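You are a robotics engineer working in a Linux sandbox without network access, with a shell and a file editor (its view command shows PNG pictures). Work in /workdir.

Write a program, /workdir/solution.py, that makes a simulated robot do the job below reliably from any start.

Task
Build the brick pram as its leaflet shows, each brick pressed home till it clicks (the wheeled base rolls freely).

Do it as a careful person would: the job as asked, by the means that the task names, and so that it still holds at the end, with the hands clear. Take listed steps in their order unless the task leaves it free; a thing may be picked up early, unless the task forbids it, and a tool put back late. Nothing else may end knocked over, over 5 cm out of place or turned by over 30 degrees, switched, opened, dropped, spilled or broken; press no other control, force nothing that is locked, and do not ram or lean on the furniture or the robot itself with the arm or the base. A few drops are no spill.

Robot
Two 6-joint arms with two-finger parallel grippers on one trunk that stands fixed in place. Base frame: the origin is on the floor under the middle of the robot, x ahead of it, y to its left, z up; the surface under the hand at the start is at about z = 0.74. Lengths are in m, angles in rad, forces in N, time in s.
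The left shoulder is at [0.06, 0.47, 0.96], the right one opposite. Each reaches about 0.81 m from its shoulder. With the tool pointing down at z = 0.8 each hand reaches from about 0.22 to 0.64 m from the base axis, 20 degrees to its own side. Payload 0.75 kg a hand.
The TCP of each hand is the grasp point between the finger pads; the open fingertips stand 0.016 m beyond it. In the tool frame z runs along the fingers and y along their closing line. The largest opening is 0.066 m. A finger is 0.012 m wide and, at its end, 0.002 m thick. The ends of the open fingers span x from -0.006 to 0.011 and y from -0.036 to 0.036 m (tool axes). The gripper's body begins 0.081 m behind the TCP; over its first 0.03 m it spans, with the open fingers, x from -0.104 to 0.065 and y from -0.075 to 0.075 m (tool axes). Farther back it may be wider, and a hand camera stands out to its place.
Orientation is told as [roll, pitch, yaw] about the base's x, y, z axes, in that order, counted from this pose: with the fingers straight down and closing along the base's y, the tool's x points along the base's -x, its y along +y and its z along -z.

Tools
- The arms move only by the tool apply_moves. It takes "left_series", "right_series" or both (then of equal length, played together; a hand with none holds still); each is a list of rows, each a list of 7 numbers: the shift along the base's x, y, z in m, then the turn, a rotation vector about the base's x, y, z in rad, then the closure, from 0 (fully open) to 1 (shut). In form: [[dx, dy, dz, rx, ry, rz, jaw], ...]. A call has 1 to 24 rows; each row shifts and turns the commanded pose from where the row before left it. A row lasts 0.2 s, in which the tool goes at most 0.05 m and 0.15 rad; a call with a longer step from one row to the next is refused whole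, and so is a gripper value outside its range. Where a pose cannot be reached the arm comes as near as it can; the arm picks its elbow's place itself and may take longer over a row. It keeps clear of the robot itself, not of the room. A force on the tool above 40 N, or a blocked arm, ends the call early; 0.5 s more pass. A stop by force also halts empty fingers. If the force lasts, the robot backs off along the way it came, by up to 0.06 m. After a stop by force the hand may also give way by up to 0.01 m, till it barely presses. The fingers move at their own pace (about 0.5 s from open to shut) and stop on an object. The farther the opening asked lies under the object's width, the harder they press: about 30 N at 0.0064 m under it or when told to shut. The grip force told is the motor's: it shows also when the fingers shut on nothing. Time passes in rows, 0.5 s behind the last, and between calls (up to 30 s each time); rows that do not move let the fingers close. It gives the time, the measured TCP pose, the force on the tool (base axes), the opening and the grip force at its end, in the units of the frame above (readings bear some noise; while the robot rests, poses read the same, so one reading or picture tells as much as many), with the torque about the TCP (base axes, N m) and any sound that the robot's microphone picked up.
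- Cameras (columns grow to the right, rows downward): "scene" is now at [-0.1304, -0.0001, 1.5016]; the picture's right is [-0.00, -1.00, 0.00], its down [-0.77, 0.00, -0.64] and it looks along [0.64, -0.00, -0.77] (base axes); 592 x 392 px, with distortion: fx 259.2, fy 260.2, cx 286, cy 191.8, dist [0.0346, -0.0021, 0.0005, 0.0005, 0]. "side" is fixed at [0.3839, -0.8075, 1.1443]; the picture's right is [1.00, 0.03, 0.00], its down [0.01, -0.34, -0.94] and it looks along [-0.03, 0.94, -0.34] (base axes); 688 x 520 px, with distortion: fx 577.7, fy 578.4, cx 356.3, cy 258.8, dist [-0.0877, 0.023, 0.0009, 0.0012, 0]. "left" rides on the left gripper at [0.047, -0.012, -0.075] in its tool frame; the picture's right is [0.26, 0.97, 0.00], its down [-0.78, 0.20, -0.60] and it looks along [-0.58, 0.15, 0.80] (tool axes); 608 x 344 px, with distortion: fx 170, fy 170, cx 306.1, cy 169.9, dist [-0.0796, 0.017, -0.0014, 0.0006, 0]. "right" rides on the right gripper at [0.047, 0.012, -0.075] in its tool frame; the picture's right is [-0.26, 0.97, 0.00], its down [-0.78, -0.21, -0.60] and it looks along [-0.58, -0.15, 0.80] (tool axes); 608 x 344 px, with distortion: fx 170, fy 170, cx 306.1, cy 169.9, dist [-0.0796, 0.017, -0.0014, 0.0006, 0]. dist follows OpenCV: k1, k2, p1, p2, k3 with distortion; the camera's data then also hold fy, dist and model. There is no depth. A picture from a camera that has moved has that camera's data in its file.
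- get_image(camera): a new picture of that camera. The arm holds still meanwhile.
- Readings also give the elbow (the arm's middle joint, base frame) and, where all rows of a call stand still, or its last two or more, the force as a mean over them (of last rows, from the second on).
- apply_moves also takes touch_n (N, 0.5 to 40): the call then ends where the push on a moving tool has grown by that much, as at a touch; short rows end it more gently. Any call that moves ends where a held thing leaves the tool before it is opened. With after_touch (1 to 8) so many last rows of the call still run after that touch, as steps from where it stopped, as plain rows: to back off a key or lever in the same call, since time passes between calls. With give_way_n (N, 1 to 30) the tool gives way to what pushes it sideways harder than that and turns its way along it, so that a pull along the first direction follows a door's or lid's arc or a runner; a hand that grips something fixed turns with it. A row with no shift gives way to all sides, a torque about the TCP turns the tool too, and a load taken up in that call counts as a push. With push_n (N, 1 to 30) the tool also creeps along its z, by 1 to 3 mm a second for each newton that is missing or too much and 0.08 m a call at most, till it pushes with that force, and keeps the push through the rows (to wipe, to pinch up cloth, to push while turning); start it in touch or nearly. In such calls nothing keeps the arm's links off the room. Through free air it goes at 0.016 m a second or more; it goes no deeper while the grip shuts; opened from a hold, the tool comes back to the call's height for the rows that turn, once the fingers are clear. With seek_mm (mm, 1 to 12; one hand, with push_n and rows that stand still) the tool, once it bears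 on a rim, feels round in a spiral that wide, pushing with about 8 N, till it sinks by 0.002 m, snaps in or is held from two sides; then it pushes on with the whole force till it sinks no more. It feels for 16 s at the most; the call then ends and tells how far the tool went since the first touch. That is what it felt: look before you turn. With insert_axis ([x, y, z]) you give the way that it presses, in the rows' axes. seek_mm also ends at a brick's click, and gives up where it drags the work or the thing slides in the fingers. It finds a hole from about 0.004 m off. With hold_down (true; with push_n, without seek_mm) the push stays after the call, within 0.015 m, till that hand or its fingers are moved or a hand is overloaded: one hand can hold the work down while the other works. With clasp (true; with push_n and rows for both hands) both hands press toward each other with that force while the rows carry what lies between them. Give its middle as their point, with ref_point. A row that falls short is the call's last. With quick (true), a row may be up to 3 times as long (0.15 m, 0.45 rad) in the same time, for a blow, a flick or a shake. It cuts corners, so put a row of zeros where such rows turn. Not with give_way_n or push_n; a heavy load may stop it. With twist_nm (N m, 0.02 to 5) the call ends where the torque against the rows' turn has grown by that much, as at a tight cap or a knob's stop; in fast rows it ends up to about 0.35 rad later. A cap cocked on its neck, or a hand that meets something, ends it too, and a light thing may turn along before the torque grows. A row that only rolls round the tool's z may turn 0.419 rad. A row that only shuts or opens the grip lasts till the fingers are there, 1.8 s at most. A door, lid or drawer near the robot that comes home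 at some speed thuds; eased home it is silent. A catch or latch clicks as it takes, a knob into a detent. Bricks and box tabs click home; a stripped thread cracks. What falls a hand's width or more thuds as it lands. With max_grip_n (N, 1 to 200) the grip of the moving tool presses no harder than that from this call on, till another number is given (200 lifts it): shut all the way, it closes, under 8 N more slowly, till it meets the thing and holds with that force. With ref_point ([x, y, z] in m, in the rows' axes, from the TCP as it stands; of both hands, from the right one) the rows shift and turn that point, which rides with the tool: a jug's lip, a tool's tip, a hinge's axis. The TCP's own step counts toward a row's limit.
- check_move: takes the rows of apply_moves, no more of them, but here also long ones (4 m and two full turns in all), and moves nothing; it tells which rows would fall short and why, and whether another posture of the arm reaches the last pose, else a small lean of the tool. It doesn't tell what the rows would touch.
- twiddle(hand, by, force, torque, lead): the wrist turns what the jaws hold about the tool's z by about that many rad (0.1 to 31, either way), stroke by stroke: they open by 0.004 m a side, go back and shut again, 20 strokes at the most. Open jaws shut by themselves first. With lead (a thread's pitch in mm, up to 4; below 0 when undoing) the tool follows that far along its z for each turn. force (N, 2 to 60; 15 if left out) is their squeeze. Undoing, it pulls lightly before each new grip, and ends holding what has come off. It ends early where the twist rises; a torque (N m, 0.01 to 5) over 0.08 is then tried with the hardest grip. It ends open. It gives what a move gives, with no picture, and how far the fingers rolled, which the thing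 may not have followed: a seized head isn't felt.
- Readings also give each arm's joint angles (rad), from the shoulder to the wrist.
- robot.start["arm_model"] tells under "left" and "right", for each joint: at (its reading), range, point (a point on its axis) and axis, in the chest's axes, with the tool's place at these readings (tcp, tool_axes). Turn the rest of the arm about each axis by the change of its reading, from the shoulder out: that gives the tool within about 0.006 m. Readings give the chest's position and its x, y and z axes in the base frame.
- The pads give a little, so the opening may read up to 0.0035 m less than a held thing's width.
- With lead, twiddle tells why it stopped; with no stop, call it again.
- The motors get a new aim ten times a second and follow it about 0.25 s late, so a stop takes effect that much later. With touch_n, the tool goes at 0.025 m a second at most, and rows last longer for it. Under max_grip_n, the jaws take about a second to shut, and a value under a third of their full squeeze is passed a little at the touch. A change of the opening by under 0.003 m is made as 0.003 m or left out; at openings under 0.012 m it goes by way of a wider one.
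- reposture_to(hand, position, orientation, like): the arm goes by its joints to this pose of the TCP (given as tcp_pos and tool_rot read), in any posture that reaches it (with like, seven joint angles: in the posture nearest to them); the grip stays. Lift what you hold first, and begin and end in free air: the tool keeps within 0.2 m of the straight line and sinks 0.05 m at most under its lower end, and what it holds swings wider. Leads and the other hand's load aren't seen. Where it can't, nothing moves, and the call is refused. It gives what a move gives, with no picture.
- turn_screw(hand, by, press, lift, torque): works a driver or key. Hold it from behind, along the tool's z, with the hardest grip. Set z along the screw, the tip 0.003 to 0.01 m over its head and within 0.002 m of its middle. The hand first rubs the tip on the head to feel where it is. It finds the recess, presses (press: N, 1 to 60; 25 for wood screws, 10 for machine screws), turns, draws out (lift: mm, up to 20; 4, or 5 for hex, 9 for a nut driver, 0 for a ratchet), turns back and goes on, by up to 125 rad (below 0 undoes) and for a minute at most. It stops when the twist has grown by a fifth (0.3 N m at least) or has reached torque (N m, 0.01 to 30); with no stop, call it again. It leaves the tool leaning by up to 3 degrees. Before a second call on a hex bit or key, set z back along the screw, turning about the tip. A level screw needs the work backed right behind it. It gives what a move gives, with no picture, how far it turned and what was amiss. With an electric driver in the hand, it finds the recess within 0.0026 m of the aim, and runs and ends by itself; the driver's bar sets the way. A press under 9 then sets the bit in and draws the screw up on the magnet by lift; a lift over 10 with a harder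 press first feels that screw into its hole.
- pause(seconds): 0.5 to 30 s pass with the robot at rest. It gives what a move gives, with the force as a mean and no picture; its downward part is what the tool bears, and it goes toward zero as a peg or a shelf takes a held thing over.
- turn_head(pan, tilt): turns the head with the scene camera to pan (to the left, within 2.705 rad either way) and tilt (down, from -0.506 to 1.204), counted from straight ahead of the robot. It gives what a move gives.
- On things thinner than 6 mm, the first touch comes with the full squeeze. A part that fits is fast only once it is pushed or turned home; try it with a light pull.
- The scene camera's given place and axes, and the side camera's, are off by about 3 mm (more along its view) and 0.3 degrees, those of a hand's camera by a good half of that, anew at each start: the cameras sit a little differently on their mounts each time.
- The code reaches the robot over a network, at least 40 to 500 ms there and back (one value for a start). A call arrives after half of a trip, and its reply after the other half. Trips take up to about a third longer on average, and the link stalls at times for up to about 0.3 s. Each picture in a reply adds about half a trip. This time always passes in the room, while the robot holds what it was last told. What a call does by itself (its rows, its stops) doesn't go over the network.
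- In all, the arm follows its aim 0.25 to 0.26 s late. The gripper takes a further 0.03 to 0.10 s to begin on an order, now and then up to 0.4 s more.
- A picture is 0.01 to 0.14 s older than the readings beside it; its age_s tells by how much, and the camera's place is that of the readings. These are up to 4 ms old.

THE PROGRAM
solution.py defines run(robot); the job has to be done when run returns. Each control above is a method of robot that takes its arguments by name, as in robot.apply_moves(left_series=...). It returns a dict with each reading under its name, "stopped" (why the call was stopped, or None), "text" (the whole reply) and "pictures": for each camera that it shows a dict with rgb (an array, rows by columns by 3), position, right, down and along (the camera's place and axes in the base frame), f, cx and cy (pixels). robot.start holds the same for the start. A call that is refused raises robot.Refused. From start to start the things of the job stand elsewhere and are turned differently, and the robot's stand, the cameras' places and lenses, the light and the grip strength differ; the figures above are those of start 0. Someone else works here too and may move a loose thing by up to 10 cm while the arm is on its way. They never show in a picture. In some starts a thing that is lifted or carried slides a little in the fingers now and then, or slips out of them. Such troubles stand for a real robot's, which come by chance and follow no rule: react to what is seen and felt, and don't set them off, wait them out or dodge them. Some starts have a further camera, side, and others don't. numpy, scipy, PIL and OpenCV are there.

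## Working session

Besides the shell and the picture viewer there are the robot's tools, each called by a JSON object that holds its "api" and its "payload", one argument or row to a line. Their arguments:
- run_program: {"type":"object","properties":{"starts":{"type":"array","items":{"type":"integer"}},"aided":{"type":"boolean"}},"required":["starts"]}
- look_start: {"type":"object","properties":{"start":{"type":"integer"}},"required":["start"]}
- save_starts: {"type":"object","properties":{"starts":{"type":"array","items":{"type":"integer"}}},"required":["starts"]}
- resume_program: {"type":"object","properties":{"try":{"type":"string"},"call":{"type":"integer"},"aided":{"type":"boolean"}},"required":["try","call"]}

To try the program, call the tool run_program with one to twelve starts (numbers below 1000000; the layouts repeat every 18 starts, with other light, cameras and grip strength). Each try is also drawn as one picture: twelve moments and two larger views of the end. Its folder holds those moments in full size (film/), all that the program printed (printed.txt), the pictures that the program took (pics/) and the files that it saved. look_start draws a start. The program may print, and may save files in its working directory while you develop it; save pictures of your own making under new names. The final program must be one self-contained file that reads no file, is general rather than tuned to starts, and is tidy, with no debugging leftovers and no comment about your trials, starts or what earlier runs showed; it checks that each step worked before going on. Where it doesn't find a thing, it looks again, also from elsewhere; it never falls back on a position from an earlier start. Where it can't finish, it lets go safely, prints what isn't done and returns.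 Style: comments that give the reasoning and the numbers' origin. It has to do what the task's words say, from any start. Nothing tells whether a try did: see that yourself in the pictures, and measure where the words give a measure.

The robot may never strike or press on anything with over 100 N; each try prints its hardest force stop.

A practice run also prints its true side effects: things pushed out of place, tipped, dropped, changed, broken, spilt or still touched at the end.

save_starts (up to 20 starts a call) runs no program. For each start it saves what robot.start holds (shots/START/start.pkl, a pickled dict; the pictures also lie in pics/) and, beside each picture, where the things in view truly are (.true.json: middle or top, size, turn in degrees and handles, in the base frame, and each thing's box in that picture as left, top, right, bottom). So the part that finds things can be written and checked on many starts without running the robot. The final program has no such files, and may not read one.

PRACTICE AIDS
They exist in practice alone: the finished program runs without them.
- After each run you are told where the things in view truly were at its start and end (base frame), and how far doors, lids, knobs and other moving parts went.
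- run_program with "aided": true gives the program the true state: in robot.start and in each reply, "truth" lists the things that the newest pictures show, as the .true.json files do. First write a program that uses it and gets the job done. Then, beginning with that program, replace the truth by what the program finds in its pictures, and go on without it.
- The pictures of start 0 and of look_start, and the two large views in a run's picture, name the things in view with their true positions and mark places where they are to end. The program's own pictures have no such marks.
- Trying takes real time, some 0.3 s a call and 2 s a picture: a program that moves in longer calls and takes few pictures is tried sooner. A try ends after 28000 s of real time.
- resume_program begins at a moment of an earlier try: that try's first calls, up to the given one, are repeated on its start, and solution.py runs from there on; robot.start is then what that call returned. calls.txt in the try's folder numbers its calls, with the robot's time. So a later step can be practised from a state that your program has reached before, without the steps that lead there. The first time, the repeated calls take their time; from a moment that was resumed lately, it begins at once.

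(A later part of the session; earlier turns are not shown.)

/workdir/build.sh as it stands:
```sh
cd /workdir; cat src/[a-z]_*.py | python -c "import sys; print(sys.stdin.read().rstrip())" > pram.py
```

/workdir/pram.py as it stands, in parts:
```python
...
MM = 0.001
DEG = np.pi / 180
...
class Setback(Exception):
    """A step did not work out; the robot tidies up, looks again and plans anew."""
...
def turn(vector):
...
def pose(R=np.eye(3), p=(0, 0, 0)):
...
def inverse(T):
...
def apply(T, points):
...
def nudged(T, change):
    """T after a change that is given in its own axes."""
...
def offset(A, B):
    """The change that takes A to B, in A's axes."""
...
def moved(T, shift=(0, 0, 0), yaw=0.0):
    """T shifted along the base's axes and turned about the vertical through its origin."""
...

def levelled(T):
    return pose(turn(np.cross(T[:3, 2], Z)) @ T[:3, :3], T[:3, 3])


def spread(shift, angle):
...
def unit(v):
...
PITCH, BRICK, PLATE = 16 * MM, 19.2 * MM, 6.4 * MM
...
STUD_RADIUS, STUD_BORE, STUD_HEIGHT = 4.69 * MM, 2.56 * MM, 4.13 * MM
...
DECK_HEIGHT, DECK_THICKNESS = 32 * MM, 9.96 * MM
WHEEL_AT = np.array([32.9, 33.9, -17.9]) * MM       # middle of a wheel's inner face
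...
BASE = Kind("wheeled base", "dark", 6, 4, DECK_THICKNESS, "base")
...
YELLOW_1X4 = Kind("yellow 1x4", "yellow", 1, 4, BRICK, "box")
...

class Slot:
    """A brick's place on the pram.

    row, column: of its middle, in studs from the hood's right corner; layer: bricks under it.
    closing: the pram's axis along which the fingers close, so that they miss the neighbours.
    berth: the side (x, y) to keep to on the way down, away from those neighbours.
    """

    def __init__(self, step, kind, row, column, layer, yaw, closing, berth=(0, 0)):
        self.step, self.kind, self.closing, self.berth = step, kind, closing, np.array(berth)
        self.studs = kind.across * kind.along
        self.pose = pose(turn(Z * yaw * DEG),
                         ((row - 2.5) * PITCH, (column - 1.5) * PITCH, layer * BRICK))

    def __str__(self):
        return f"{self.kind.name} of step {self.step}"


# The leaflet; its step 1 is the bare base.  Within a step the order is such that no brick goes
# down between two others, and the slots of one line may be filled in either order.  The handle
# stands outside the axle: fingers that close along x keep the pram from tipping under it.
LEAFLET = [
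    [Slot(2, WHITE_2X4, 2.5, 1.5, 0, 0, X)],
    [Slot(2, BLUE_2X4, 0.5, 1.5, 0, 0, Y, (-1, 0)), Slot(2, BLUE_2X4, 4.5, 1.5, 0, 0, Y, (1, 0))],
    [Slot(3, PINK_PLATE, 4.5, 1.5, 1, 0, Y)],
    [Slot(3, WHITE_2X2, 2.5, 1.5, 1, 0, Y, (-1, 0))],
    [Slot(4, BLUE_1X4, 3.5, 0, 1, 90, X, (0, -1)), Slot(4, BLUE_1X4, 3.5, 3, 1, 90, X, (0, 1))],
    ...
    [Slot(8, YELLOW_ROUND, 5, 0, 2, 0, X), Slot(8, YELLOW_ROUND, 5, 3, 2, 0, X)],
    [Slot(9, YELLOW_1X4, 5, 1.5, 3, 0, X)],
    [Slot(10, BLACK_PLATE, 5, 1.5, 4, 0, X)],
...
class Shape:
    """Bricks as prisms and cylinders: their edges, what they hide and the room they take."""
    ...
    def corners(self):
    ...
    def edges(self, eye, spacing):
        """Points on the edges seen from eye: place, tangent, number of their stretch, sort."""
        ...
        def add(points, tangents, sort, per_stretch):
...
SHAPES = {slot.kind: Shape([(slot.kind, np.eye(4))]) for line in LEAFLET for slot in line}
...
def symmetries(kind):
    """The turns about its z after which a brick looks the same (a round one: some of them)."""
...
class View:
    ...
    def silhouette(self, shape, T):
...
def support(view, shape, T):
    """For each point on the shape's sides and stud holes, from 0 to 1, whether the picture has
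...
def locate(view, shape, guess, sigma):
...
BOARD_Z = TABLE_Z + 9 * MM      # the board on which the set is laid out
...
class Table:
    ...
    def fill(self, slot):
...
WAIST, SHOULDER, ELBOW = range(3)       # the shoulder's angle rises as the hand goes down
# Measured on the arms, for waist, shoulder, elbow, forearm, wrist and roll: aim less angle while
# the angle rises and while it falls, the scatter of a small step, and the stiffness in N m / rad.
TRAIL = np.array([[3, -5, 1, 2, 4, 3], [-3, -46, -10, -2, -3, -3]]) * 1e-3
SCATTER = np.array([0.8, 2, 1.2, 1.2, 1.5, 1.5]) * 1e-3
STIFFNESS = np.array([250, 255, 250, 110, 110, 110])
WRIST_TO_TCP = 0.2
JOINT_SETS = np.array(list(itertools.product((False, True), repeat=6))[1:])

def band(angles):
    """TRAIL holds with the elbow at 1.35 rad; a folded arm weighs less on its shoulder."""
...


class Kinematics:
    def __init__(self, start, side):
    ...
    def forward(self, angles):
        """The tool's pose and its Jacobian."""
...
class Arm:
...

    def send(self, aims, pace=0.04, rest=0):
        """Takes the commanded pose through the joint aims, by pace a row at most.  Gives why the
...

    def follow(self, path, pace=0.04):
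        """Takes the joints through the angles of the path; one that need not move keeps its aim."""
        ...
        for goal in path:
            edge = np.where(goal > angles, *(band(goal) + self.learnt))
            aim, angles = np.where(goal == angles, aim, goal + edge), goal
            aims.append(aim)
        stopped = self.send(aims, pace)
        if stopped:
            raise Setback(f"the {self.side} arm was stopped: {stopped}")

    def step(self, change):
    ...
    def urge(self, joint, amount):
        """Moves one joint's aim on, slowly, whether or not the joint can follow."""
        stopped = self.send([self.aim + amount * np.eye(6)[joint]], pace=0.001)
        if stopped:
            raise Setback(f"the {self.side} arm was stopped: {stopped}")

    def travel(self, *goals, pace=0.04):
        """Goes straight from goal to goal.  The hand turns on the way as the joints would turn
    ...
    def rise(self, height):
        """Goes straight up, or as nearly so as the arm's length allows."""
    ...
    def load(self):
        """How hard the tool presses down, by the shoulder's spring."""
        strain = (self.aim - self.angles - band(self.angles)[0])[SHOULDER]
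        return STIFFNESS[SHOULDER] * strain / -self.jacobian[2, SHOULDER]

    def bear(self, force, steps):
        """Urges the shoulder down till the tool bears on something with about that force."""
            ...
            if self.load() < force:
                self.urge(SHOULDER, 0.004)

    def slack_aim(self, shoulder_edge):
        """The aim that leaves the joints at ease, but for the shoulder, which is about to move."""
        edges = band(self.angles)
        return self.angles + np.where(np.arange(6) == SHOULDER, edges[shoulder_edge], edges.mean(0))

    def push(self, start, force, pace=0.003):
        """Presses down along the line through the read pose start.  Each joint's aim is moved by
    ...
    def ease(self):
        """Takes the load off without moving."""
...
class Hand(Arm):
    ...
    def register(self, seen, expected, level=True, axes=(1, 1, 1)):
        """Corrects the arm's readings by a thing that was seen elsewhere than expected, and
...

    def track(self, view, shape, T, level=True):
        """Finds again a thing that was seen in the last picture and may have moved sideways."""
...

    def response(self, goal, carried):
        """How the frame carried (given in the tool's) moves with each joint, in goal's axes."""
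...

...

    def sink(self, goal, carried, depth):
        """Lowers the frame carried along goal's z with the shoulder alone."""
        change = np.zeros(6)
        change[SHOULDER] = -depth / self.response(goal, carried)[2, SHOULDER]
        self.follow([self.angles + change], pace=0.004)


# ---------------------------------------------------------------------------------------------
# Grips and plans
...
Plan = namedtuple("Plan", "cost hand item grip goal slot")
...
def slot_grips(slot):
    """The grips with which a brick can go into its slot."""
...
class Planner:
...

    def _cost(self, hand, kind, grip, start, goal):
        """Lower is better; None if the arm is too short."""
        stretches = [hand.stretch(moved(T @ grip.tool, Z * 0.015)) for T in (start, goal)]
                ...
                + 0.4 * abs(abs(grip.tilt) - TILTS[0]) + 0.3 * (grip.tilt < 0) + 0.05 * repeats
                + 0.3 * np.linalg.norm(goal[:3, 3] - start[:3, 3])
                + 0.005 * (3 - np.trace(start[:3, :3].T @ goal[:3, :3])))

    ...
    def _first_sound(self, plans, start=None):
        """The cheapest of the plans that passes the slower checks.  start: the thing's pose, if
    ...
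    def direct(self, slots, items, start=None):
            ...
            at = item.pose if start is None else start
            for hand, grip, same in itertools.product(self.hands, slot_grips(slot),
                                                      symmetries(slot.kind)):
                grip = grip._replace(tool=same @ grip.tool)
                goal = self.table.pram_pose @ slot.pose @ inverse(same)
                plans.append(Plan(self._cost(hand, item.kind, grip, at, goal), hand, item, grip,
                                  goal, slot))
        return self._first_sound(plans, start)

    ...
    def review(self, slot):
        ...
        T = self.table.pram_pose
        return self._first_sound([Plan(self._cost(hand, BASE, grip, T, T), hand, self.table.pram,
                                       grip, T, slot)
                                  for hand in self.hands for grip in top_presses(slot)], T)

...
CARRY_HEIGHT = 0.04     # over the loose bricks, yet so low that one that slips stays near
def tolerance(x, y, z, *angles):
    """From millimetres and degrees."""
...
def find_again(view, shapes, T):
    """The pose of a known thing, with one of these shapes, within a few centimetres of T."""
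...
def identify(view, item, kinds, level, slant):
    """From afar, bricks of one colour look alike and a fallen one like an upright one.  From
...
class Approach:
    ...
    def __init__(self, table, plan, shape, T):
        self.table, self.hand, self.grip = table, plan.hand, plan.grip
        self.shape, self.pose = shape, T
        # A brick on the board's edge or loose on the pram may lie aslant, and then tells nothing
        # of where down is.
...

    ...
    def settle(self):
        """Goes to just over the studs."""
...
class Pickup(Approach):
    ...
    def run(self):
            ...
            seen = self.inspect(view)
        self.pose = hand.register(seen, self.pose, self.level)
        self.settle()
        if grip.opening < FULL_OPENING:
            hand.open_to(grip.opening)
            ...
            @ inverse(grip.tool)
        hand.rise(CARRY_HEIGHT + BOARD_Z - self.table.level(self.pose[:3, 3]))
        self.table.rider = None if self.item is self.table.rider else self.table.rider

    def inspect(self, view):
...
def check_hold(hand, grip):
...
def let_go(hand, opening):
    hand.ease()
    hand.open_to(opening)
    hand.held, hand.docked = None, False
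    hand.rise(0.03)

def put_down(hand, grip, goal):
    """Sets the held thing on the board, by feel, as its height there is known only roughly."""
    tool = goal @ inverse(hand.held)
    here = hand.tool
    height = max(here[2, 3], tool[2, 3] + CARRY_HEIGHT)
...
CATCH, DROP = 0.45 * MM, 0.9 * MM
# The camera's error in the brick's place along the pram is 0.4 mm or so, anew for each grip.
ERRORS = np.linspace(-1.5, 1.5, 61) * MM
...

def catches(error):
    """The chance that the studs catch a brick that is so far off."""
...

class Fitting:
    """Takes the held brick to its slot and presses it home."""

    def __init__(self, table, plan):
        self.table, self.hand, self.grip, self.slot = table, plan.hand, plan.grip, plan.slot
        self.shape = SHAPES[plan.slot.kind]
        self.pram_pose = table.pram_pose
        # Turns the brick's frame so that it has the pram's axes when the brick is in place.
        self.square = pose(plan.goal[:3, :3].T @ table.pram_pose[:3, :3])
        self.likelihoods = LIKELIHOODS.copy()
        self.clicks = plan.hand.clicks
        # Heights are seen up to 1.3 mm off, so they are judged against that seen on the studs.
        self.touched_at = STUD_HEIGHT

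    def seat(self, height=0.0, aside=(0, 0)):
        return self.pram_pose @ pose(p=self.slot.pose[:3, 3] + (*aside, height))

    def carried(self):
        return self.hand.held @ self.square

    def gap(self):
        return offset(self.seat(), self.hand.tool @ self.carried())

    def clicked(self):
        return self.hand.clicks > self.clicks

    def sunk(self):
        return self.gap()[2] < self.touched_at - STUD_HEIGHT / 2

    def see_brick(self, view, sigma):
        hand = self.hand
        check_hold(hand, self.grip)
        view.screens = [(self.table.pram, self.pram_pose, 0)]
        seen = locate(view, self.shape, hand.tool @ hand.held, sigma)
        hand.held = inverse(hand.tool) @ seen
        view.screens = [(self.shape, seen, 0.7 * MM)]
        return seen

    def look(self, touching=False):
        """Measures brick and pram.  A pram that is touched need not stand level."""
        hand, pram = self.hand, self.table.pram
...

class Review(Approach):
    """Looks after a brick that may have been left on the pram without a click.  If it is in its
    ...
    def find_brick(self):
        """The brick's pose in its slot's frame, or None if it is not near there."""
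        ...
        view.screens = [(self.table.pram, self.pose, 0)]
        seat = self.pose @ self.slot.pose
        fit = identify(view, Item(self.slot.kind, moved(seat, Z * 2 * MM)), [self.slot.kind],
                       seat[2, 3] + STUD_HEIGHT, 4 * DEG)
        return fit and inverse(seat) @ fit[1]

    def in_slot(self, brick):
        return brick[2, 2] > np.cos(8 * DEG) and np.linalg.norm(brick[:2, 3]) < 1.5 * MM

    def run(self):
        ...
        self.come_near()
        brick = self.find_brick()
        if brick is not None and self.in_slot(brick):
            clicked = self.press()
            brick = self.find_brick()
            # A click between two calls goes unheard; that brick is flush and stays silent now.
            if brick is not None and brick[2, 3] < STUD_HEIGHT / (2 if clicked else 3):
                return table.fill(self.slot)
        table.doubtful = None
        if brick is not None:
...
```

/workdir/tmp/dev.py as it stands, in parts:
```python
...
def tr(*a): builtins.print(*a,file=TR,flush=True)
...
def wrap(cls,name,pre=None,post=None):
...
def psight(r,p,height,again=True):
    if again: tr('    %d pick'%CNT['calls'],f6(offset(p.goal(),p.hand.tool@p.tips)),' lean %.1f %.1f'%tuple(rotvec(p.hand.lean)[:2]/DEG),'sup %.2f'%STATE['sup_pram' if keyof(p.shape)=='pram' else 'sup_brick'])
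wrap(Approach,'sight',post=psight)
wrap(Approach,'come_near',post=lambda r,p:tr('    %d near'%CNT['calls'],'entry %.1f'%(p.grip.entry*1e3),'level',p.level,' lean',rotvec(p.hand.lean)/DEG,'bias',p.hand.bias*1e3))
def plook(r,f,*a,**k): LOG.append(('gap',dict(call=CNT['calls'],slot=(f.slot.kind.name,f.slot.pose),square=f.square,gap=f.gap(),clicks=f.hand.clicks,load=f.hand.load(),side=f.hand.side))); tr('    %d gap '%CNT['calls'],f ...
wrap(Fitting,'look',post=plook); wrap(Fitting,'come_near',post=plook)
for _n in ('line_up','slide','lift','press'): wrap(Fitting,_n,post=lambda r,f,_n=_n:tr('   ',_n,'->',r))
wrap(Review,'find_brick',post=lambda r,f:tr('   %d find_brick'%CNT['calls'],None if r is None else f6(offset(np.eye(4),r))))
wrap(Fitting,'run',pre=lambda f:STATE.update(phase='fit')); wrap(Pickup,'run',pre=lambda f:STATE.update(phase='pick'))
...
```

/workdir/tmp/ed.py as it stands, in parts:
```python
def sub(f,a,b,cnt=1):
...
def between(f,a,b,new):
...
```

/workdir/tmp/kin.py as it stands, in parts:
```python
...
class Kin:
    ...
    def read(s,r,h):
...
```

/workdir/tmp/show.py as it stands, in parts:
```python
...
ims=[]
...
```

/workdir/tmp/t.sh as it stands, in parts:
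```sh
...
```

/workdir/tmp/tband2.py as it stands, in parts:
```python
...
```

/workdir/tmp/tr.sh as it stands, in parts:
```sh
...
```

```bash
cd /workdir && cat > tmp/tanchor2.py <<'E'
"""re-fit the held brick at engagement with an anchored prior"""
import sys,pickle,glob,numpy as np
sys.path.insert(0,'/workdir'); sys.path.insert(0,'/workdir/tmp')
from pram import *
import ov
def f6(d): return ' '.join('%5.2f'%x for x in np.r_[d[:3]*1e3,d[3:]/DEG])
SL={(s.kind.name,tuple(s.pose[:3,3].round(4))):s for l in LEAFLET for s in l}
OPT={'A':((2.5,0.7,1.5),(0.5,1.5)),'C':((1.5,1.5,1.5),(1.5,1.5)),'D':((2.0,0.7,1.2),(1.5,1.5)),'E':((2.0,0.7,1.2),(2.5,2.5))}
res={}
for run in sorted(glob.glob('runs/028*')):
    LOG=pickle.load(open(run+'/log.pkl','rb'))[0]
    good=set(); c=cand=None
    for l in open(run+'/trace.txt'):
        w=l.split()
        if len(w)>2 and w[1]=='gap': c=int(w[0]); z=float(w[4])
        if w[:3]==['slide','->','True']: cand=c
        if w[:1]==['press'] and cand:
            if w[2]=='True' and z<2: good.add(cand)
            cand=None
    anchor=None
    for n,(k,e) in enumerate(LOG):
        if k=='reg' and e['phase']=='pick': anchor=None
        if k=='loc' and e['key'] not in('pram','fingers') and e['screens'] and e['width']<0.0645:
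            if anchor is None: anchor=inverse(e['tool'])@e['guess']
            bl=e
        if k=='gap' and anchor is not None and e['call'] in good:
                slot=SL[(e['slot'][0],tuple(e['slot'][1][:3,3].round(4)))]
                shape=Shape([(slot.kind,pose(slot.pose[:3,:3]))]); v=ov.viewof(run,bl)
                old=bl['T']@e['square']; seat=old@inverse(nudged(np.eye(4),e['gap']))
                a=bl['tool']@anchor@e['square']; cl='XY'[int(slot.closing[1])]
                cam=apply(inverse(seat),v.pose[:3,3])*1e3
                out='%s %4d %-8s%s cam%4d%4d old %s'%(run[-1],e['call'],slot.kind.name[:8],cl,cam[0],cam[1],f6(e['gap']))
                res.setdefault('old',[]).append(e['gap']); res.setdefault('anc',[]).append(offset(seat,a))
                out+=' |anc '+f6(offset(seat,a))
                for name,((sx,sc,sz),(sr,sp)) in OPT.items():
                    c=slot.closing; sig=np.r_[np.where(c,sc,sx)[:2]*MM,sz*MM,np.where(c,sp,sr)*DEG]
                    T=locate(v,shape,a,sig); g=offset(seat,T); res.setdefault(name,[]).append(g)
                    if name=='D': out+=' |%s %s'%(name,f6(g))
                print(out)
for k,v in res.items(): print(k,f6(np.mean(v,0)),' sd',f6(np.std(v,0)))
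E
python3 tmp/tanchor2.py
```

```text
0   86 white 2xX cam  14 -11 old -0.16 -0.28  3.78  0.21  1.03  0.16 |anc  0.11 -0.25  3.69  0.73  0.72 -0.39 |D -0.07 -0.25  3.79  0.31  0.82  0.14
0  180 blue 2x4Y cam   6  13 old  0.25 -0.13  3.07  0.38 -0.26  0.36 |anc  0.32 -0.25  3.01 -0.03 -0.21  0.48 |D  0.26 -0.18  3.04  0.25 -0.30  0.37
0  325 blue 2x4Y cam  20 -12 old  0.87  0.02  2.82 -0.26 -0.57  0.01 |anc  0.52 -0.34  2.40 -0.64  0.17 -0.41 |D  0.75 -0.06  2.75 -0.48 -0.29  0.04
0  426 pink 2x2Y cam   1   6 old -0.32 -0.65  3.26  0.25  0.66 -0.31 |anc -0.35 -0.15  3.92  3.80 -1.46  0.26 |D -0.12 -0.09  3.72  3.42 -0.69 -0.13
0  525 white 2xY cam   7  11 old -0.15 -0.41  3.64  1.17 -0.54  0.18 |anc -0.09 -0.63  3.54  0.54 -1.70 -0.53 |D  0.17 -0.62  3.58  0.63 -1.42  0.18
0  594 blue 1x4X cam  17   7 old  0.63 -0.74  3.61 -0.33 -0.39  0.32 |anc -0.05  0.39  2.80  3.07  2.56  0.08 |D -0.20  0.03  3.13  1.83  1.59  0.28
0 1023 blue 1x4X cam  15   5 old  0.50  0.12  3.64 -0.55 -0.35  0.09 |anc  0.02 -1.86  2.72 -4.53  1.41  0.35 |D -0.11 -1.70  3.06 -4.89  1.01  0.13
0 1085 red 2x4 Y cam  20 -12 old  0.66 -0.03  3.81  0.19  0.41 -0.30 |anc  0.16 -0.50  3.42 -0.37  1.23 -0.33 |D  0.54 -0.18  3.76 -0.20  0.71 -0.21
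0 1215 red 2x4 Y cam  17  11 old  0.60 -0.13  2.35  0.44 -0.56  0.00 |anc  0.39 -0.07  2.12  0.97  1.02 -0.14 |D  0.37 -0.06  2.29  0.67  0.05 -0.07
0 1354 red slopY cam  18 -14 old  0.19 -0.03  3.64 -0.42 -1.05 -0.07 |anc  0.07  0.05  3.16  0.86 -0.21 -0.43 |D  0.13  0.08  3.55 -0.14 -0.92 -0.12
0 1423 yellow rX cam  13  13 old -0.05  0.24  1.66 -0.14  0.49 -3.63 |anc  0.26  0.06 -0.87  0.08 -0.32 -3.62 |D  0.06  0.11 -0.49  0.30 -0.39 -3.62
1   77 white 2xX cam  11 -10 old -0.39 -0.02  4.12  0.48  0.61  0.12 |anc -0.13 -0.10  3.72  0.39 -0.21 -0.15 |D -0.24 -0.04  4.12  0.44  0.24  0.11
1  137 blue 2x4Y cam   1   9 old -0.10 -0.22  3.69  0.56  0.70 -0.90 |anc  0.45  0.02  2.94  1.26 -1.02 -0.61 |D  0.26 -0.13  3.63  0.87 -0.29 -0.87
1  231 blue 2x4Y cam  21 -10 old  0.56  0.02  2.96 -0.39  0.23 -0.08 |anc  0.52 -0.27  2.60 -1.08  0.80 -0.07 |D  0.47 -0.06  2.91 -0.61  0.47 -0.04
1  332 pink 2x2Y cam   4   8 old  0.10 -0.05  3.82  1.13  0.77  0.06 |anc -0.33 -0.14  3.25  1.89  1.60 -0.80 |D  0.02  0.01  3.74  1.55  1.26 -0.03
1  385 white 2xY cam   6  11 old  0.31  0.32  4.28  1.32 -1.44  0.20 |anc  0.15 -0.20  3.86  0.05 -1.59 -0.01 |D  0.33 -0.13  4.11  0.24 -1.51  0.21
1  440 blue 1x4X cam  11  13 old -0.38  0.39  4.25 -0.99 -1.55  0.38 |anc -0.86  1.00  3.79  0.41  0.14  0.23 |D -0.88  0.83  3.95  0.05 -0.27  0.24
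1  581 red 2x4 Y cam  20 -11 old  0.70 -0.12  3.79 -0.12 -0.68 -0.08 |anc  0.31 -0.33  3.37 -0.65  0.52 -0.33 |D  0.53 -0.17  3.69 -0.28 -0.27 -0.06
1  647 red 2x4 Y cam  12   9 old  0.36  0.01  3.30  0.79 -1.43 -0.23 |anc -0.02  0.06  2.52  1.27 -0.90 -0.21 |D  0.27  0.05  3.21  0.94 -1.24 -0.27
4   72 white 2xX cam  10 -15 old -0.07 -0.71  4.94  0.10  0.51  0.18 |anc  0.30 -0.62  4.60  0.72 -0.67  0.04 |D  0.13 -0.67  4.94  0.24 -0.00  0.14
4  152 blue 2x4Y cam   5  10 old -0.06 -0.03  3.42  0.75 -0.07  0.10 |anc -0.14 -0.21  2.31  0.13 -0.49 -0.05 |D  0.00 -0.16  3.25  0.43 -0.29  0.14
4  247 blue 2x4Y cam  26 -11 old  0.55  0.14  2.95 -0.73 -0.50 -0.17 |anc -0.74 -0.09  4.10 -1.64  4.44 -0.35 |D -0.14 -0.05  2.86 -1.26  1.23 -0.09
4  334 pink 2x2Y cam   4   6 old  0.01 -0.34  2.80  0.13  0.04  0.31 |anc -0.11 -0.11  3.00  2.45 -0.71 -0.04 |D  0.12 -0.05  3.04  1.89 -0.68  0.25
4  408 white 2xY cam   9   9 old -0.08 -0.03  4.01  1.28 -0.32  0.25 |anc  0.76 -0.23  3.81  0.99 -2.11  0.31 |D  0.26 -0.15  3.94  1.02 -1.28  0.26
4  461 blue 1x4X cam  19   8 old  0.98  0.21  4.53 -0.80 -0.02  0.42 |anc -0.24  0.90  3.84  1.99  2.92 -0.18 |D -0.08  0.95  3.83  1.14  2.49  0.12
4 1126 blue 1x4X cam  17  -2 old  0.66 -0.48  4.62 -0.36  0.00 -0.69 |anc  0.03 -0.41  3.36 -0.37  1.54 -0.48 |D  0.09 -0.69  4.07 -0.88  1.26 -0.62
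4 1176 red 2x4 Y cam  21 -12 old  0.44 -0.01  3.18 -0.99  0.18 -0.05 |anc  0.21 -0.16  3.47 -1.28  1.11  0.06 |D  0.34 -0.07  3.19 -1.18  0.48  0.00
4 1235 red 2x4 Y cam   2  10 old  0.46 -0.15  3.38  0.47 -1.33 -0.03 |anc  0.38 -0.27  2.63  0.21 -1.44  0.04 |D  0.44 -0.30  3.23  0.10 -1.32  0.01
4 1286 red slopY cam  17 -15 old  0.14 -0.26  3.49  0.01  0.04 -0.06 |anc  0.07 -0.17  3.30  0.44  0.31  0.01 |D  0.12 -0.22  3.43  0.11  0.09 -0.06
old  0.25 -0.12  3.55  0.12 -0.19 -0.12  sd  0.38  0.28  0.68  0.65  0.70  0.72
anc  0.07 -0.17  3.12  0.40  0.26 -0.25  sd  0.35  0.48  0.95  1.53  1.47  0.70
A  0.12 -0.12  3.38  0.27  0.07 -0.16  sd  0.34  0.46  0.87  1.45  1.09  0.70
C  0.12 -0.12  3.37  0.26  0.04 -0.13  sd  0.31  0.45  0.89  1.36  0.99  0.71
D  0.13 -0.14  3.36  0.22  0.02 -0.12  sd  0.31  0.44  0.89  1.36  0.98  0.71
E  0.16 -0.18  3.37  0.09 -0.04 -0.11  sd  0.31  0.44  0.90  1.31  0.85  0.71
```

```bash
cd /workdir && cat > tmp/tslip.py <<'E'
import sys,glob,re,numpy as np
S={}
for R in sorted(sum([glob.glob('runs/%s*'%a) for a in sys.argv[1:]],[])):
    try: L=open(R+'/trace.txt').read().split('\n')
    except: continue
    last=None; name=''
    for l in L:
        w=l.split()
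        if w[:1]==['==']: last=None; name=' '.join(w[6:8])
        if len(w)>20 and w[1]=='gap' and 'held' in w:
            i=w.index('held')
            try: h=np.array(list(map(float,w[i+1:i+7])))
            except: continue
            S.setdefault(name,[]).append(float(w[-2]))
            d=h-(last if last is not None else 0)
            if np.abs(d[:3]).max()>(1.5 if last is not None else 3) or np.abs(d[3:]).max()>(3 if last is not None else 5): print(R[5:],w[0],name,'load',w[9],'first' if last is None else '',d.round(1))
            last=h
for k,v in S.items(): print(k,len(v),np.percentile(v,[1,10,50]).round(2))
E
python3 tmp/tslip.py 028 024 025 026 027 | tail -50
```

```text
028_start1 155 blue 2x4 load 42.4  [ 0.   0.1  2.2 -0.1  0.   0.2]
028_start4 170 blue 2x4 load 39.4  [-0.1  0.   5.4 -0.  -0.2  0.1]
white 2x4 119 [0.89 0.91 0.95]
blue 2x4 415 [0.74 0.94 0.99]
pink 2x2 62 [0.81 0.85 0.94]
white 2x2 65 [0.89 0.98 1.  ]
blue 1x4 453 [0.6  0.66 0.76]
red 2x4 118 [0.92 0.94 0.99]
red slope 68 [0.84 0.86 0.91]
yellow round 152 [0.77 0.85 0.91]
```

```bash
cd /workdir && grep -n "lever" tmp/tband2.py tmp/tband.py | head -5; cat tmp/ed.py; cat > tmp/e1.py <<'E'
import sys; sys.path.insert(0,'/workdir/tmp')
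from ed import *
sub('a','''def levelled(T):
    return pose(turn(np.cross(T[:3, 2], Z)) @ T[:3, :3], T[:3, 3])
''','''def levelled(T, up=Z):
    """T tilted so that its direction up is vertical."""
    return pose(turn(np.cross(T[:3, :3] @ up, Z)) @ T[:3, :3], T[:3, 3])
''')
between('b','class Slot:','    def __str__','''class Slot:
    """A brick's place on the pram.

    row, column: of its middle, in studs from the hood's right corner; layer: bricks under it.
    closing: the pram's axis along which the fingers close, so that they miss the neighbours.
    berth: the side (x, y) to keep to on the way down, away from those neighbours.
    studs: how many enter it, if not all that could.
    """

    def __init__(self, step, kind, row, column, layer, yaw, closing, berth=(0, 0), studs=None):
        self.step, self.kind, self.closing, self.berth = step, kind, closing, np.array(berth)
        self.studs = studs or kind.across * kind.along
        self.pose = pose(turn(Z * yaw * DEG),
                         ((row - 2.5) * PITCH, (column - 1.5) * PITCH, layer * BRICK))
        self.extent = np.abs(self.pose[:2, :2]) @ (kind.across, kind.along)     # in studs
        # A brick that is one stud wide between the fingers shows little of how it leans there.
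        self.slim = self.extent @ (1 - closing[:2]) < 1.5
        # A push beyond the rear axle tips the pram, unless the studs have entered the brick.
        self.overhangs = self.pose[0, 3] > WHEEL_AT[0]

''')
sub('b','[Slot(9, YELLOW_1X4, 5, 1.5, 3, 0, X)]','[Slot(9, YELLOW_1X4, 5, 1.5, 3, 0, X, studs=2)]')
between('e','# Measured on the arms','SCATTER','''# Measured on the arms, for waist, shoulder, elbow, forearm, wrist and roll: aim less angle while
# the angle rises and while it falls, what each metre of reach adds to that at the shoulder, the
# scatter of a small step, and the stiffness in N m / rad.
TRAIL = np.array([[3.3, 9.8, 2.9, 3.3, 4.8, 4.0], [-3.0, -15.2, -14.2, -4.0, -5.3, -2.7]]) * 1e-3
SAG = np.outer([-27.9, -65.5], np.eye(6)[SHOULDER]) * 1e-3
''')
between('e','def band(angles)','class Kinematics','')
sub('e','''    def send(self, aims''','''    def band(self, angles):
        reach = -self.kinematics.forward(angles)[1][2, SHOULDER]
        return TRAIL + SAG * reach

    def send(self, aims''')
sub('e','''    def follow(self, path''','''    def move(self, aims, pace):
        stopped = self.send(aims, pace)
        if stopped:
            raise Setback(f"the {self.side} arm was stopped: {stopped}")

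    def follow(self, path''')
sub('e','*(band(goal) + self.learnt)','*(self.band(goal) + self.learnt)')
sub('e','''            aims.append(aim)
        stopped = self.send(aims, pace)
        if stopped:
            raise Setback(f"the {self.side} arm was stopped: {stopped}")
''','''            aims.append(aim)
        self.move(aims, pace)
''')
sub('e','''        stopped = self.send([self.aim + amount * np.eye(6)[joint]], pace=0.001)
        if stopped:
            raise Setback(f"the {self.side} arm was stopped: {stopped}")
''','''        self.move([self.aim + amount * np.eye(6)[joint]], pace=0.001)
''')
sub('e','self.angles - band(self.angles)[0]','self.angles - self.band(self.angles)[0]')
sub('e','edges = band(self.angles)','edges = self.band(self.angles)')
sub('e','''                self.urge(SHOULDER, 0.004)
''','''                self.urge(SHOULDER, 0.0016 * force)     # two thirds of that force a step
''')
between('f','    def track(self','    def response','')
between('f','    def sink(self',None,'''    def sink(self, goal, carried, depth):
        """Lowers the frame carried along goal's z with the shoulder alone.  The other joints are
        put at ease, so that they don't give way when it touches."""
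        change = self.learnt[0, SHOULDER] - depth / self.response(goal, carried)[2, SHOULDER]
        self.move([self.slack_aim(0) + change * np.eye(6)[SHOULDER]], pace=0.004)


''')
sub('g','''            for hand, grip, same in itertools.product(self.hands, slot_grips(slot),
                                                      symmetries(slot.kind)):
                grip = grip._replace(tool=same @ grip.tool)
                goal = self.table.pram_pose @ slot.pose @ inverse(same)
                plans.append(Plan(self._cost(hand, item.kind, grip, at, goal), hand, item, grip,
                                  goal, slot))
''','''            for hand, grip, same in itertools.product(self.hands, slot_grips(slot),
                                                      symmetries(slot.kind)):
                grip = grip._replace(tool=same @ grip.tool)
                goal = self.table.pram_pose @ slot.pose @ inverse(same)
                plans.append(Plan(self._cost(hand, item.kind, grip, at, goal, slot.slim), hand,
                                  item, grip, goal, slot))
''')
sub('g','''    def _cost(self, hand, kind, grip, start, goal):
        """Lower is better; None if the arm is too short."""''','''    def _cost(self, hand, kind, grip, start, goal, slim=False):
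        """Lower is better; None if the arm is too short.  The camera should see a slim brick's
        side, which it does with the hand leaning by 12 degrees or less."""''')
sub('g','''                + 0.3 * np.linalg.norm(goal[:3, 3] - start[:3, 3])
''','''                + 0.25 * (slim and grip.tilt > 13 * DEG)
                + 0.3 * np.linalg.norm(goal[:3, 3] - start[:3, 3])
''')
sub('g','''        return self._first_sound([Plan(self._cost(hand, BASE, grip, T, T), hand, self.table.pram,
                                       grip, T, slot)
''','''        return self._first_sound([Plan(self._cost(hand, BASE, grip, T, T, slot.slim), hand,
                                       self.table.pram, grip, T, slot)
''')
sub('h','''        self.shape, self.pose = shape, T
        # A brick on''','''        self.shape, self.pose, self.up = shape, T, T[2, :3]
        # A brick on''')
sub('h','''        if again:
            view = self.hand.look()
            self.pose = self.hand.track(view, self.shape, self.pose, self.level)
''','''        """For Hand.line_up.  The thing may have been nudged sideways, but it lies as it did."""
        if again:
            view, guess = self.hand.look(), levelled(self.pose, self.up)
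            seen = locate(view, self.shape, guess, spread(2.5 * MM, 2.5 * DEG))
            self.pose = self.hand.register(seen, guess, level=False, axes=Z)
''')
sub('h','''        self.pose = hand.register(seen, self.pose, self.level)
        self.settle()''','''        self.pose = hand.register(seen, self.pose, self.level)
        self.up = self.pose[2, :3]
        self.settle()''')
sub('h','''        hand.rise(CARRY_HEIGHT + BOARD_Z - self.table.level(self.pose[:3, 3]))
        self.table.rider = None if self.item is self.table.rider else self.table.rider
''','''        if self.item is self.table.rider:
            self.table.rider, hand.docked = None, True
''')
sub('h','''def put_down(hand, grip, goal):
    """Sets the held thing on the board, by feel, as its height there is known only roughly."""
    tool = goal @ inverse(hand.held)
''','''def lift_off(hand):
    """Raises what has been gripped to the height for carrying, or off the pram."""
    hand.rise(max(BOARD_Z + CARRY_HEIGHT + 0.012 - hand.tool[2, 3], 0.025))
    hand.docked = False


def put_down(hand, grip, goal):
    """Sets the held thing on the board, by feel, as its height there is known only roughly."""
    lift_off(hand)
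    tool = goal @ inverse(hand.held)
''')
between('h','# The camera\'s error in the brick','def catches','''# The camera's error in the brick's place along the pram, anew for each grip: measured as
# 0.15 +- 0.4 mm on bricks that had dropped in.
ERRORS = np.linspace(-1.5, 1.5, 61) * MM
LIKELIHOODS = np.exp(-0.5 * ((ERRORS - 0.15 * MM) / (0.4 * MM)) ** 2)


''')
between('h','class Fitting:','class Review','''class Fitting:
    """Takes the held brick to its slot and presses it home."""

    def __init__(self, table, plan):
        self.table, self.hand, self.grip, self.slot = table, plan.hand, plan.grip, plan.slot
        self.shape, self.gripped = SHAPES[plan.slot.kind], plan.hand.held
        self.pram_pose, self.pram_support = table.pram_pose, 0.7
        # Turns the brick's frame so that it has the pram's axes when the brick is in place.
        self.square = pose(plan.goal[:3, :3].T @ table.pram_pose[:3, :3])
        self.likelihoods = LIKELIHOODS.copy()
        self.clicks = plan.hand.clicks
        # The brick is set down on the side away from any neighbour and slid across the pram, by
        # this much more than the camera says.
        self.side = np.sign(self.slot.pose[1, 3]) or 1
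        self.doubt = (1.8 if self.slot.slim else 0.9) * MM
        # Heights are seen up to 1.3 mm off, so they are judged against that seen on the studs.
        self.on_studs, self.hand_on_studs = STUD_HEIGHT, plan.hand.read_pose[2, 3]

    def seat(self, height=0.0):
        return self.pram_pose @ pose(p=self.slot.pose[:3, 3] + Z * height)

    def carried(self):
        return self.hand.held @ self.square

    def gap(self):
        return offset(self.seat(), self.hand.tool @ self.carried())

    def clicked(self):
        return self.hand.clicks > self.clicks

    def sunk(self):
        return self.gap()[2] < max(STUD_HEIGHT / 2, self.on_studs - 2.6 * MM)

    def see_brick(self, view):
        """Each fit starts from the pose in which the brick was gripped, or the small errors of
        fit upon fit would add up.  A brick that has slid in the fingers is sought afresh."""
        hand, shape = self.hand, self.shape
        check_hold(hand, self.grip)
        view.screens = [(self.table.pram, self.pram_pose, 0)]
        guess = hand.tool @ self.gripped
        seen = locate(view, shape, guess, spread(1.5 * MM, 2.5 * DEG))
        if np.linalg.norm(offset(guess, seen)[:3]) > 2.5 * MM \\
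                or support(view, shape, seen).mean() < 0.5:
            seen = max(seen, locate(view, shape, seen, spread(4 * MM, 6 * DEG)),
                       key=lambda T: support(view, shape, T).mean())
            self.gripped = inverse(hand.tool) @ seen
        hand.held = inverse(hand.tool) @ seen
        view.screens = [(shape, seen, 0.7 * MM)]
        return seen

    def look(self):
        """Measures brick and pram.  Gives whether the pram stands on its four wheels; a brick
        that touches it may tip it or lift it."""
        hand, pram = self.hand, self.table.pram
        view = hand.look()
        self.see_brick(view)
        seen = locate(view, pram, self.pram_pose, spread(2.5 * MM, 2 * DEG))
        if support(view, pram, seen).mean() < 0.85 * self.pram_support:
            try:
                seen = find_again(view, [pram], levelled(self.pram_pose))
            except Setback:
                if hand.docked:
                    return False
                raise
        self.pram_support = max(support(view, pram, seen).mean(), 0.6)
        self.table.pram_pose = levelled(seen)
        self.table.pram_pose[2, 3] = BOARD_Z + DECK_HEIGHT
        self.pram_pose = seen if hand.docked else hand.register(seen, self.table.pram_pose, axes=Z)
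        return self.pram_pose[2, 2] > np.cos(3 * DEG)

    def run(self):
        self.table.doubtful = self.slot
        if self.hand.docked and not self.lift():    # it was gripped on the pram, and is stuck
            return self.finish()
        self.come_near()
        self.come_down()
        for _ in range(12):
            if not self.line_up():
                continue
            if self.touch() and self.slide() and self.press():
                return self.leave()
            if not self.lift():
                return self.finish()
        raise Setback("the brick does not go onto its studs")

    def come_near(self):
        """Carries the brick low as far as it can, then over the pram, and finds that."""
        hand, pram = self.hand, self.table.pram
        lift_off(hand)
        self.see_brick(hand.look())
        height = max(pram.corners()[:, 2].max() - self.slot.pose[2, 3], 0) + 24 * MM
        over = self.seat(height) @ inverse(self.carried())
        away = (hand.tool[:3, 3] - over[:3, 3]) * (1, 1, 0)
        path = [moved(over, unit(away) * min(0.1, np.linalg.norm(away))), over]
        if np.linalg.norm(away) > 0.18:
            path.insert(0, moved(over, unit(away) * 0.16 + Z * (hand.tool[2, 3] - over[2, 3])))
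        hand.travel(*path, pace=0.03)
        view = hand.look()
        view.blind = np.maximum(view.blind, view.silhouette(self.shape, self.see_brick(view)))
        self.pram_pose = hand.register(find_again(view, [pram], self.pram_pose), self.pram_pose)

    def sight(self, place):
        """For Hand.line_up, toward a place that is given from the seat."""
        def sight(again):
            if again:
                self.look()
            return nudged(self.seat(), place), self.carried()
        return sight

    def come_down(self):
        """To just over the neighbours, then past them to just over the studs."""
        berth = self.slot.berth
        for height, aside in ((BRICK + 11 * MM if berth.any() else 17 * MM, 2.1 * MM),
                              (10 * MM, 0.9 * MM)):
            place = np.r_[berth * (aside + self.doubt), height, 0, 0, 0]
            self.hand.travel(nudged(self.seat(), place) @ inverse(self.carried()), pace=0.008)
            self.look()
            if not self.hand.line_up(self.sight(place), 0, tolerance(1.8, 1.8, 4, 2, 2, 2.5), 7):
                raise Setback("the brick does not settle over its place")

    def waist(self):
        """How the brick moves over the pram as the waist turns."""
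        return self.hand.response(self.seat(), self.carried())[:, WAIST]

    def line_up(self):
        """Along x the brick has to be right before it touches, since the pram then rolls along
        with it; the aim is the place with the best chance after the tries so far."""
        ahead = ERRORS[np.argmax(catches(ERRORS[:, None] - ERRORS) @ self.likelihoods)]
        aside = self.side * (self.doubt + 0.8 * MM)
        # Its top leans away from a neighbour that it slides toward, so as not to meet it early.
        place = np.array([ahead, aside, STUD_HEIGHT, -self.slot.berth[1] * 1.5 * DEG, 0,
                          aside * self.waist()[5] / self.waist()[1]])
        # A turn may put the outermost studs off by 0.2 mm sideways and by 0.35 mm in height.
        span = (self.slot.extent - 0.99) * PITCH / 2
        limits = tolerance(0.25, 0.95, 2.2, 1.2, 1.2, 30)
        limits[3:] = np.minimum(limits[3:], MM * np.r_[0.35 / span[::-1], 0.2 / span.max()])
        return self.hand.line_up(self.sight(place), 3.6 * MM, limits, 6)

    def set_down(self):
        """Lowers the brick till it bears lightly.  Gives whether the pram stays level."""
        hand, load = self.hand, 1.2 if self.slot.overhangs else 2.5
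        clearance = max(0, hand.read_pose[2, 3] - self.hand_on_studs)
        hand.docked = True
        hand.sink(self.seat(), self.carried(), clearance + 0.8 * MM * load)
        hand.bear(load, 8)
        return self.look()

    def touch(self):
        self.hand_on_studs = self.hand.read_pose[2, 3] - (self.gap()[2] - STUD_HEIGHT)
        level = self.set_down()
        self.on_studs = min(self.gap()[2], STUD_HEIGHT + MM) if level else STUD_HEIGHT
        return level

    def slide(self):
        """Slides the brick across the studs, which the waist does at a constant height.  Gives
        whether it dropped in or stuck there."""
        hand, side, waist = self.hand, self.side, self.waist()[1]
        first = gap = self.gap()
        if catches(first[0] - ERRORS) @ self.likelihoods < 0.06 * self.likelihoods.sum():
            return False
        edge = hand.band(hand.angles)[int(side * waist > 0), WAIST]
        slack, strain = (hand.angles - hand.aim)[WAIST] + edge, 0.0
        # The arm bends by 3 or 4 mm before a brick begins to slide.
        while strain < 6 * MM and side * gap[1] > 0.2 * MM - self.doubt:
            step = np.clip(side * gap[1] + self.doubt, MM, 1.8 * MM)
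            hand.urge(WAIST, slack - side * step / waist)
            if not self.look():
                return False
            last, gap = gap, self.gap()
            slack, strain = 0, strain + step - side * (last[1] - gap[1])
            if self.clicked() or (abs(gap[1]) < self.doubt and gap[2] < first[2] - DROP / 2):
                return True
        if abs(gap[1]) < self.doubt and strain >= 6 * MM:
            return True
        self.likelihoods *= 1 - catches((first[0] + gap[0]) / 2 - ERRORS)
        return False

    def lift(self):
        """Raises the brick a little.  Gives whether it came free; if the studs have entered, the
        pram comes along."""
        hand = self.hand
        start = max(hand.read_pose[2, 3], self.hand_on_studs - 2 * MM)
        hand.ease()
        for wanted in (2 * MM, 4 * MM, 6 * MM, 8 * MM):
            for _ in range(12):
                if hand.read_pose[2, 3] < start + wanted:
                    hand.urge(SHOULDER, -0.004)
            level, gap = self.look(), self.gap()
            if level and gap[2] > self.on_studs + 1.8 * MM or np.abs(gap[:2]).max() > PITCH / 2:
                hand.docked = False
                return True
            if wanted > 5 * MM and gap[2] < self.on_studs:
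                break
        return False

    def press(self):
        """Presses harder step by step till the click, short of the robot's stop at 40 N, and of
        what would tip the pram.  A stud takes up to 4.5 N.  Gives whether the brick went down."""
        hand, start, studs = self.hand, self.hand.read_pose, self.slot.studs
        loads = np.arange(3, 6 + 3 * studs, 2.5) if self.slot.overhangs \\
            else np.arange(8, min(42, 14 + 5 * studs), 4)
        for load in loads:
            if self.clicked() or hand.push(start, load) or not self.look() or hand.force > 33:
                break
        return self.clicked() or self.sunk()

    def finish(self):
        """Presses a brick that is stuck on its studs."""
        self.set_down()
        self.press()
        self.leave()

    def leave(self):
        """A click between two calls goes unheard.  A brick of the handle that has sunk is home
        even so, as it has had more than the force it takes; others are reviewed."""
        hand, grip = self.hand, self.grip
        home = self.clicked() or (self.slot.overhangs and self.sunk())
        # Beside a plate the fingertips stand between studs and have little room.
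        let_go(hand, grip.width + 3.5 * MM if self.slot.kind.height == PLATE else grip.opening)
        if home:
            self.table.fill(self.slot)


''')
sub('h','''        brick = self.find_brick()
        if brick is not None and self.in_slot(brick):
            clicked = self.press()
            brick = self.find_brick()
            # A click between two calls goes unheard; that brick is flush and stays silent now.
            if brick is not None and brick[2, 3] < STUD_HEIGHT / (2 if clicked else 3):
                return table.fill(self.slot)
''','''        brick, clicked = self.find_brick(), False
        if self.in_slot(brick) and not self.slot.overhangs:
            clicked = self.press()
            brick = self.find_brick()
        # A brick whose click went unheard is flush and stays silent now.
        if self.in_slot(brick) and brick[2, 3] < STUD_HEIGHT / (1.5 if clicked else 2.5):
            return table.fill(self.slot)
''')
sub('h','''        return brick[2, 2] > np.cos(8 * DEG) and np.linalg.norm(brick[:2, 3]) < 1.5 * MM
''','''        return brick is not None and brick[2, 2] > np.cos(8 * DEG) \\
            and np.linalg.norm(brick[:2, 3]) < 1.5 * MM
''')
sub('i','''                hand.ease()
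                hand.rise(0.05)
''','''                hand.ease()
                hand.rise(0.025)
''')
sub('tmp/dev.py',"for _n in ('line_up','slide','lift','press')","for _n in ('line_up','slide','lift','press')")
E
python3 tmp/e1.py && sh build.sh && python3 tmp/ov.py runs/028_start1 870
```

```text
tmp/tband.py:13:            # levers: tcp, point 0.1 behind, wrist
tmp/tband.py:26:        print(j,sg,'n',len(R),'mean %.1f sd %.1f | %.1f %+.1f*lever(%.2f..%.2f) sd %.1f'%(y.mean(),y.std(),*c,x.min(),x.max(),res.std()),'per arm',np.array(list(g.values())),'sd %.1f'%res2.std(),'small/large %.1f %.1f'%(res2[sz<4].mean(),res2[sz>10].mean()))
def sub(f,a,b,cnt=1):
    f=f if '/' in f else [x for x in __import__('glob').glob('/workdir/src/%s_*'%f)][0]
    s=open(f).read(); assert a in s,(f,a[:60]); open(f,'w').write(s.replace(a,b,cnt))
def between(f,a,b,new):
    f=f if '/' in f else [x for x in __import__('glob').glob('/workdir/src/%s_*'%f)][0]
    s=open(f).read(); i=s.index(a); j=s.index(b,i+1) if b else len(s); open(f,'w').write(s[:i]+new+s[j:])
```

View /workdir/tmp/a.png

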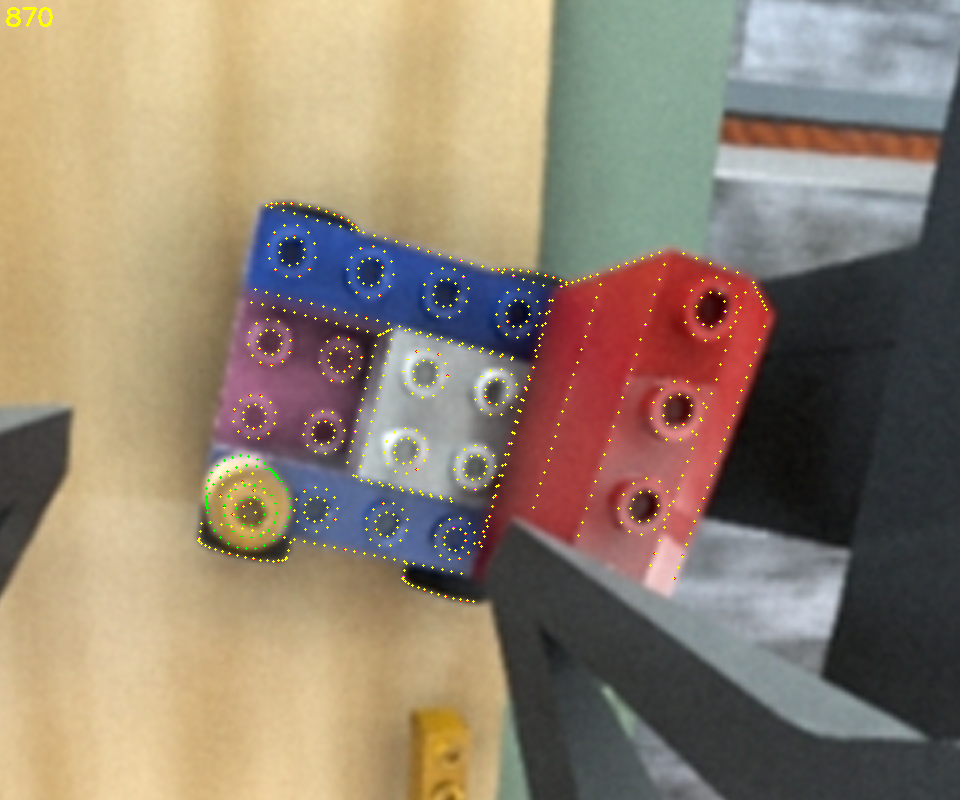

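```bash
cd /workdir && cat tmp/tband2.py | head -30; sed -n 8,18p tmp/tband.py; sh tmp/t.sh 028s4 1462 1500 | head -30; rm -f tmp/a.png; python3 tmp/show.py 028s4:1470 028s4:1480 2>&1 | tail -3; grep -n get_image runs/028_start4/calls.txt | awk '$1+0>1462 && $1+0<1500' | cut -c1-60 | head
```

```text
import sys; sys.path.insert(0,'tmp')
from ov import *
np.set_printoptions(precision=0,suppress=True,linewidth=200)
run=sys.argv[1]; lo,hi=int(sys.argv[2]),int(sys.argv[3])
LOG=pickle.load(open(run+'/log.pkl','rb'))[0]
L=[e for k,e in LOG if k=='look' and lo<=e['call']<=hi]
for a,b in zip(L,L[1:]):
    if a['side']!=b['side']: continue
    d=(b['angles']-a['angles'])*1e3; da=(b['aim']-a['aim'])*1e3; lag=(b['aim']-b['angles'])*1e3
    print(b['call'],' | '.join('%5.0f%s%4.0f'%(np.clip(x,-999,999),'*' if abs(y)>1e-3 else ' ',l) for x,y,l in zip(d,da,lag)))
    regs={e['call'] for k,e in LOG if k=='reg'}
    L=[e for k,e in LOG if k=='look']
    for a,b in zip(L,L[1:]):
        if b['call']-a['call']==2 and a['side']==b['side'] and b['call'] in regs and a['call'] in regs:
            T,J=K[b['side']].forward(b['angles'])
            # levers: tcp, point 0.1 behind, wrist
            lev=[]
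            for back in (0.1,):
                arm=-back*T[:3,2]; lev.append(-(J[:3]+np.cross(J[3:].T,arm).T)[2])
            rows.append((run[-1]+b['side'][0],b['angles']-a['angles'],b['aim']-b['angles'],lev[0],b['angles'],b['aim']-a['aim']))
print(len(rows))
 survey 1470 5/4 worst 4mm 1deg pram -5 1 0deg; yellow round->yellow round d73 y0; blue 2x4->yellow round d137 y0
== call 1470 real 3058s: left yellow round -> [40. 24. 38.4] tilt 20 camside [-0. -0.9] stretch 541
 1471 near entry 12.6 level False lean [ 1.882 8.476 -0.043] bias [ 6.811 12.57 19.613]
 survey 1478 5/4 worst 4mm 2deg pram -5 1 0deg; yellow round->yellow round d73 y0; blue 2x4->yellow round d137 y0
== call 1478 real 3069s: right yellow round -> [ 40. -24. 38.4] tilt 28 camside [0. 0.9] stretch 531
 1479 near entry 12.6 level False lean [2.235 0.915 0.035] bias [-1.648 0.978 4.058]
 survey 1486 5/4 worst 4mm 1deg pram -5 1 0deg; yellow round->yellow round d74 y0; blue 2x4->yellow round d137 y0
== call 1486 real 3080s: left yellow round -> [40. 24. 38.4] tilt 20 camside [-0. -0.9] stretch 541
 1487 near entry 12.6 level False lean [ 1.882 8.476 -0.043] bias [ 6.811 12.57 19.613]
1470:1470 1676.0 s get_image
1472:1472 1680.9 s get_image
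1478:1478 1689.7 s get_image
1480:1480 1695.3 s get_image
1486:1486 1704.7 s get_image
1488:1488 1709.5 s get_image
```

```bash
cd /workdir && cat > tmp/e1.py <<'E'
import sys; sys.path.insert(0,'/workdir/tmp')
from ed import *
sub('e','''        reach = -self.kinematics.forward(angles)[1][2, SHOULDER]
        return TRAIL + SAG * reach
''','''        """The bands' edges.  The reach is that of the gripper's middle, 0.1 m behind the TCP."""
        T, jacobian = self.kinematics.forward(angles)
        motion = jacobian[:3, SHOULDER] - 0.1 * np.cross(jacobian[3:, SHOULDER], T[:3, 2])
        return TRAIL - SAG * motion[2]
''')
sub('h','''        seat = self.pose @ self.slot.pose
        fit = identify(''','''        seat = self.pose @ self.slot.pose
        brick = locate(view, shape, moved(seat, Z * 2 * MM), tolerance(0.5, 0.5, 2.5, 1, 1, 1))
        if support(view, shape, brick).mean() > 0.65 and offset(seat, brick)[2] > -2 * MM:
            return inverse(seat) @ brick
        fit = identify(''')
sub('tmp/dev.py',"wrap(Review,'find_brick'","wrap(Fitting,'touch',post=lambda r,f:r or tr('    touch tipped'))\nwrap(Review,'find_brick'")
E
python3 tmp/e1.py && sh build.sh; cat tmp/show.py; rm -f tmp/a.png; python3 tmp/show.py 028s4:1470 028s4:1472 028s4:1480 028s4:1488
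```

```text
"""show.py RUN:call RUN:call ... -> sheet of raw pictures"""
import sys; sys.path.insert(0,'/workdir/tmp')
from ov import *
ims=[]
for a in sys.argv[1:]:
    r,c=a.split(':'); run=glob.glob('runs/%s'%r.replace('s','_start'))[0]; m=PICS(run); c=min(m,key=lambda k:abs(k-int(c)))
    im=cv2.resize(cv2.imread(m[c]),(760,430)); cv2.putText(im,'%s:%d'%(r,c),(5,20),0,0.6,(0,255,255),2); ims.append(im)
if len(ims)%2: ims.append(ims[0]*0)
cv2.imwrite('tmp/a.png',np.vstack([np.hstack(ims[i:i+2]) for i in range(0,len(ims),2)]))
```

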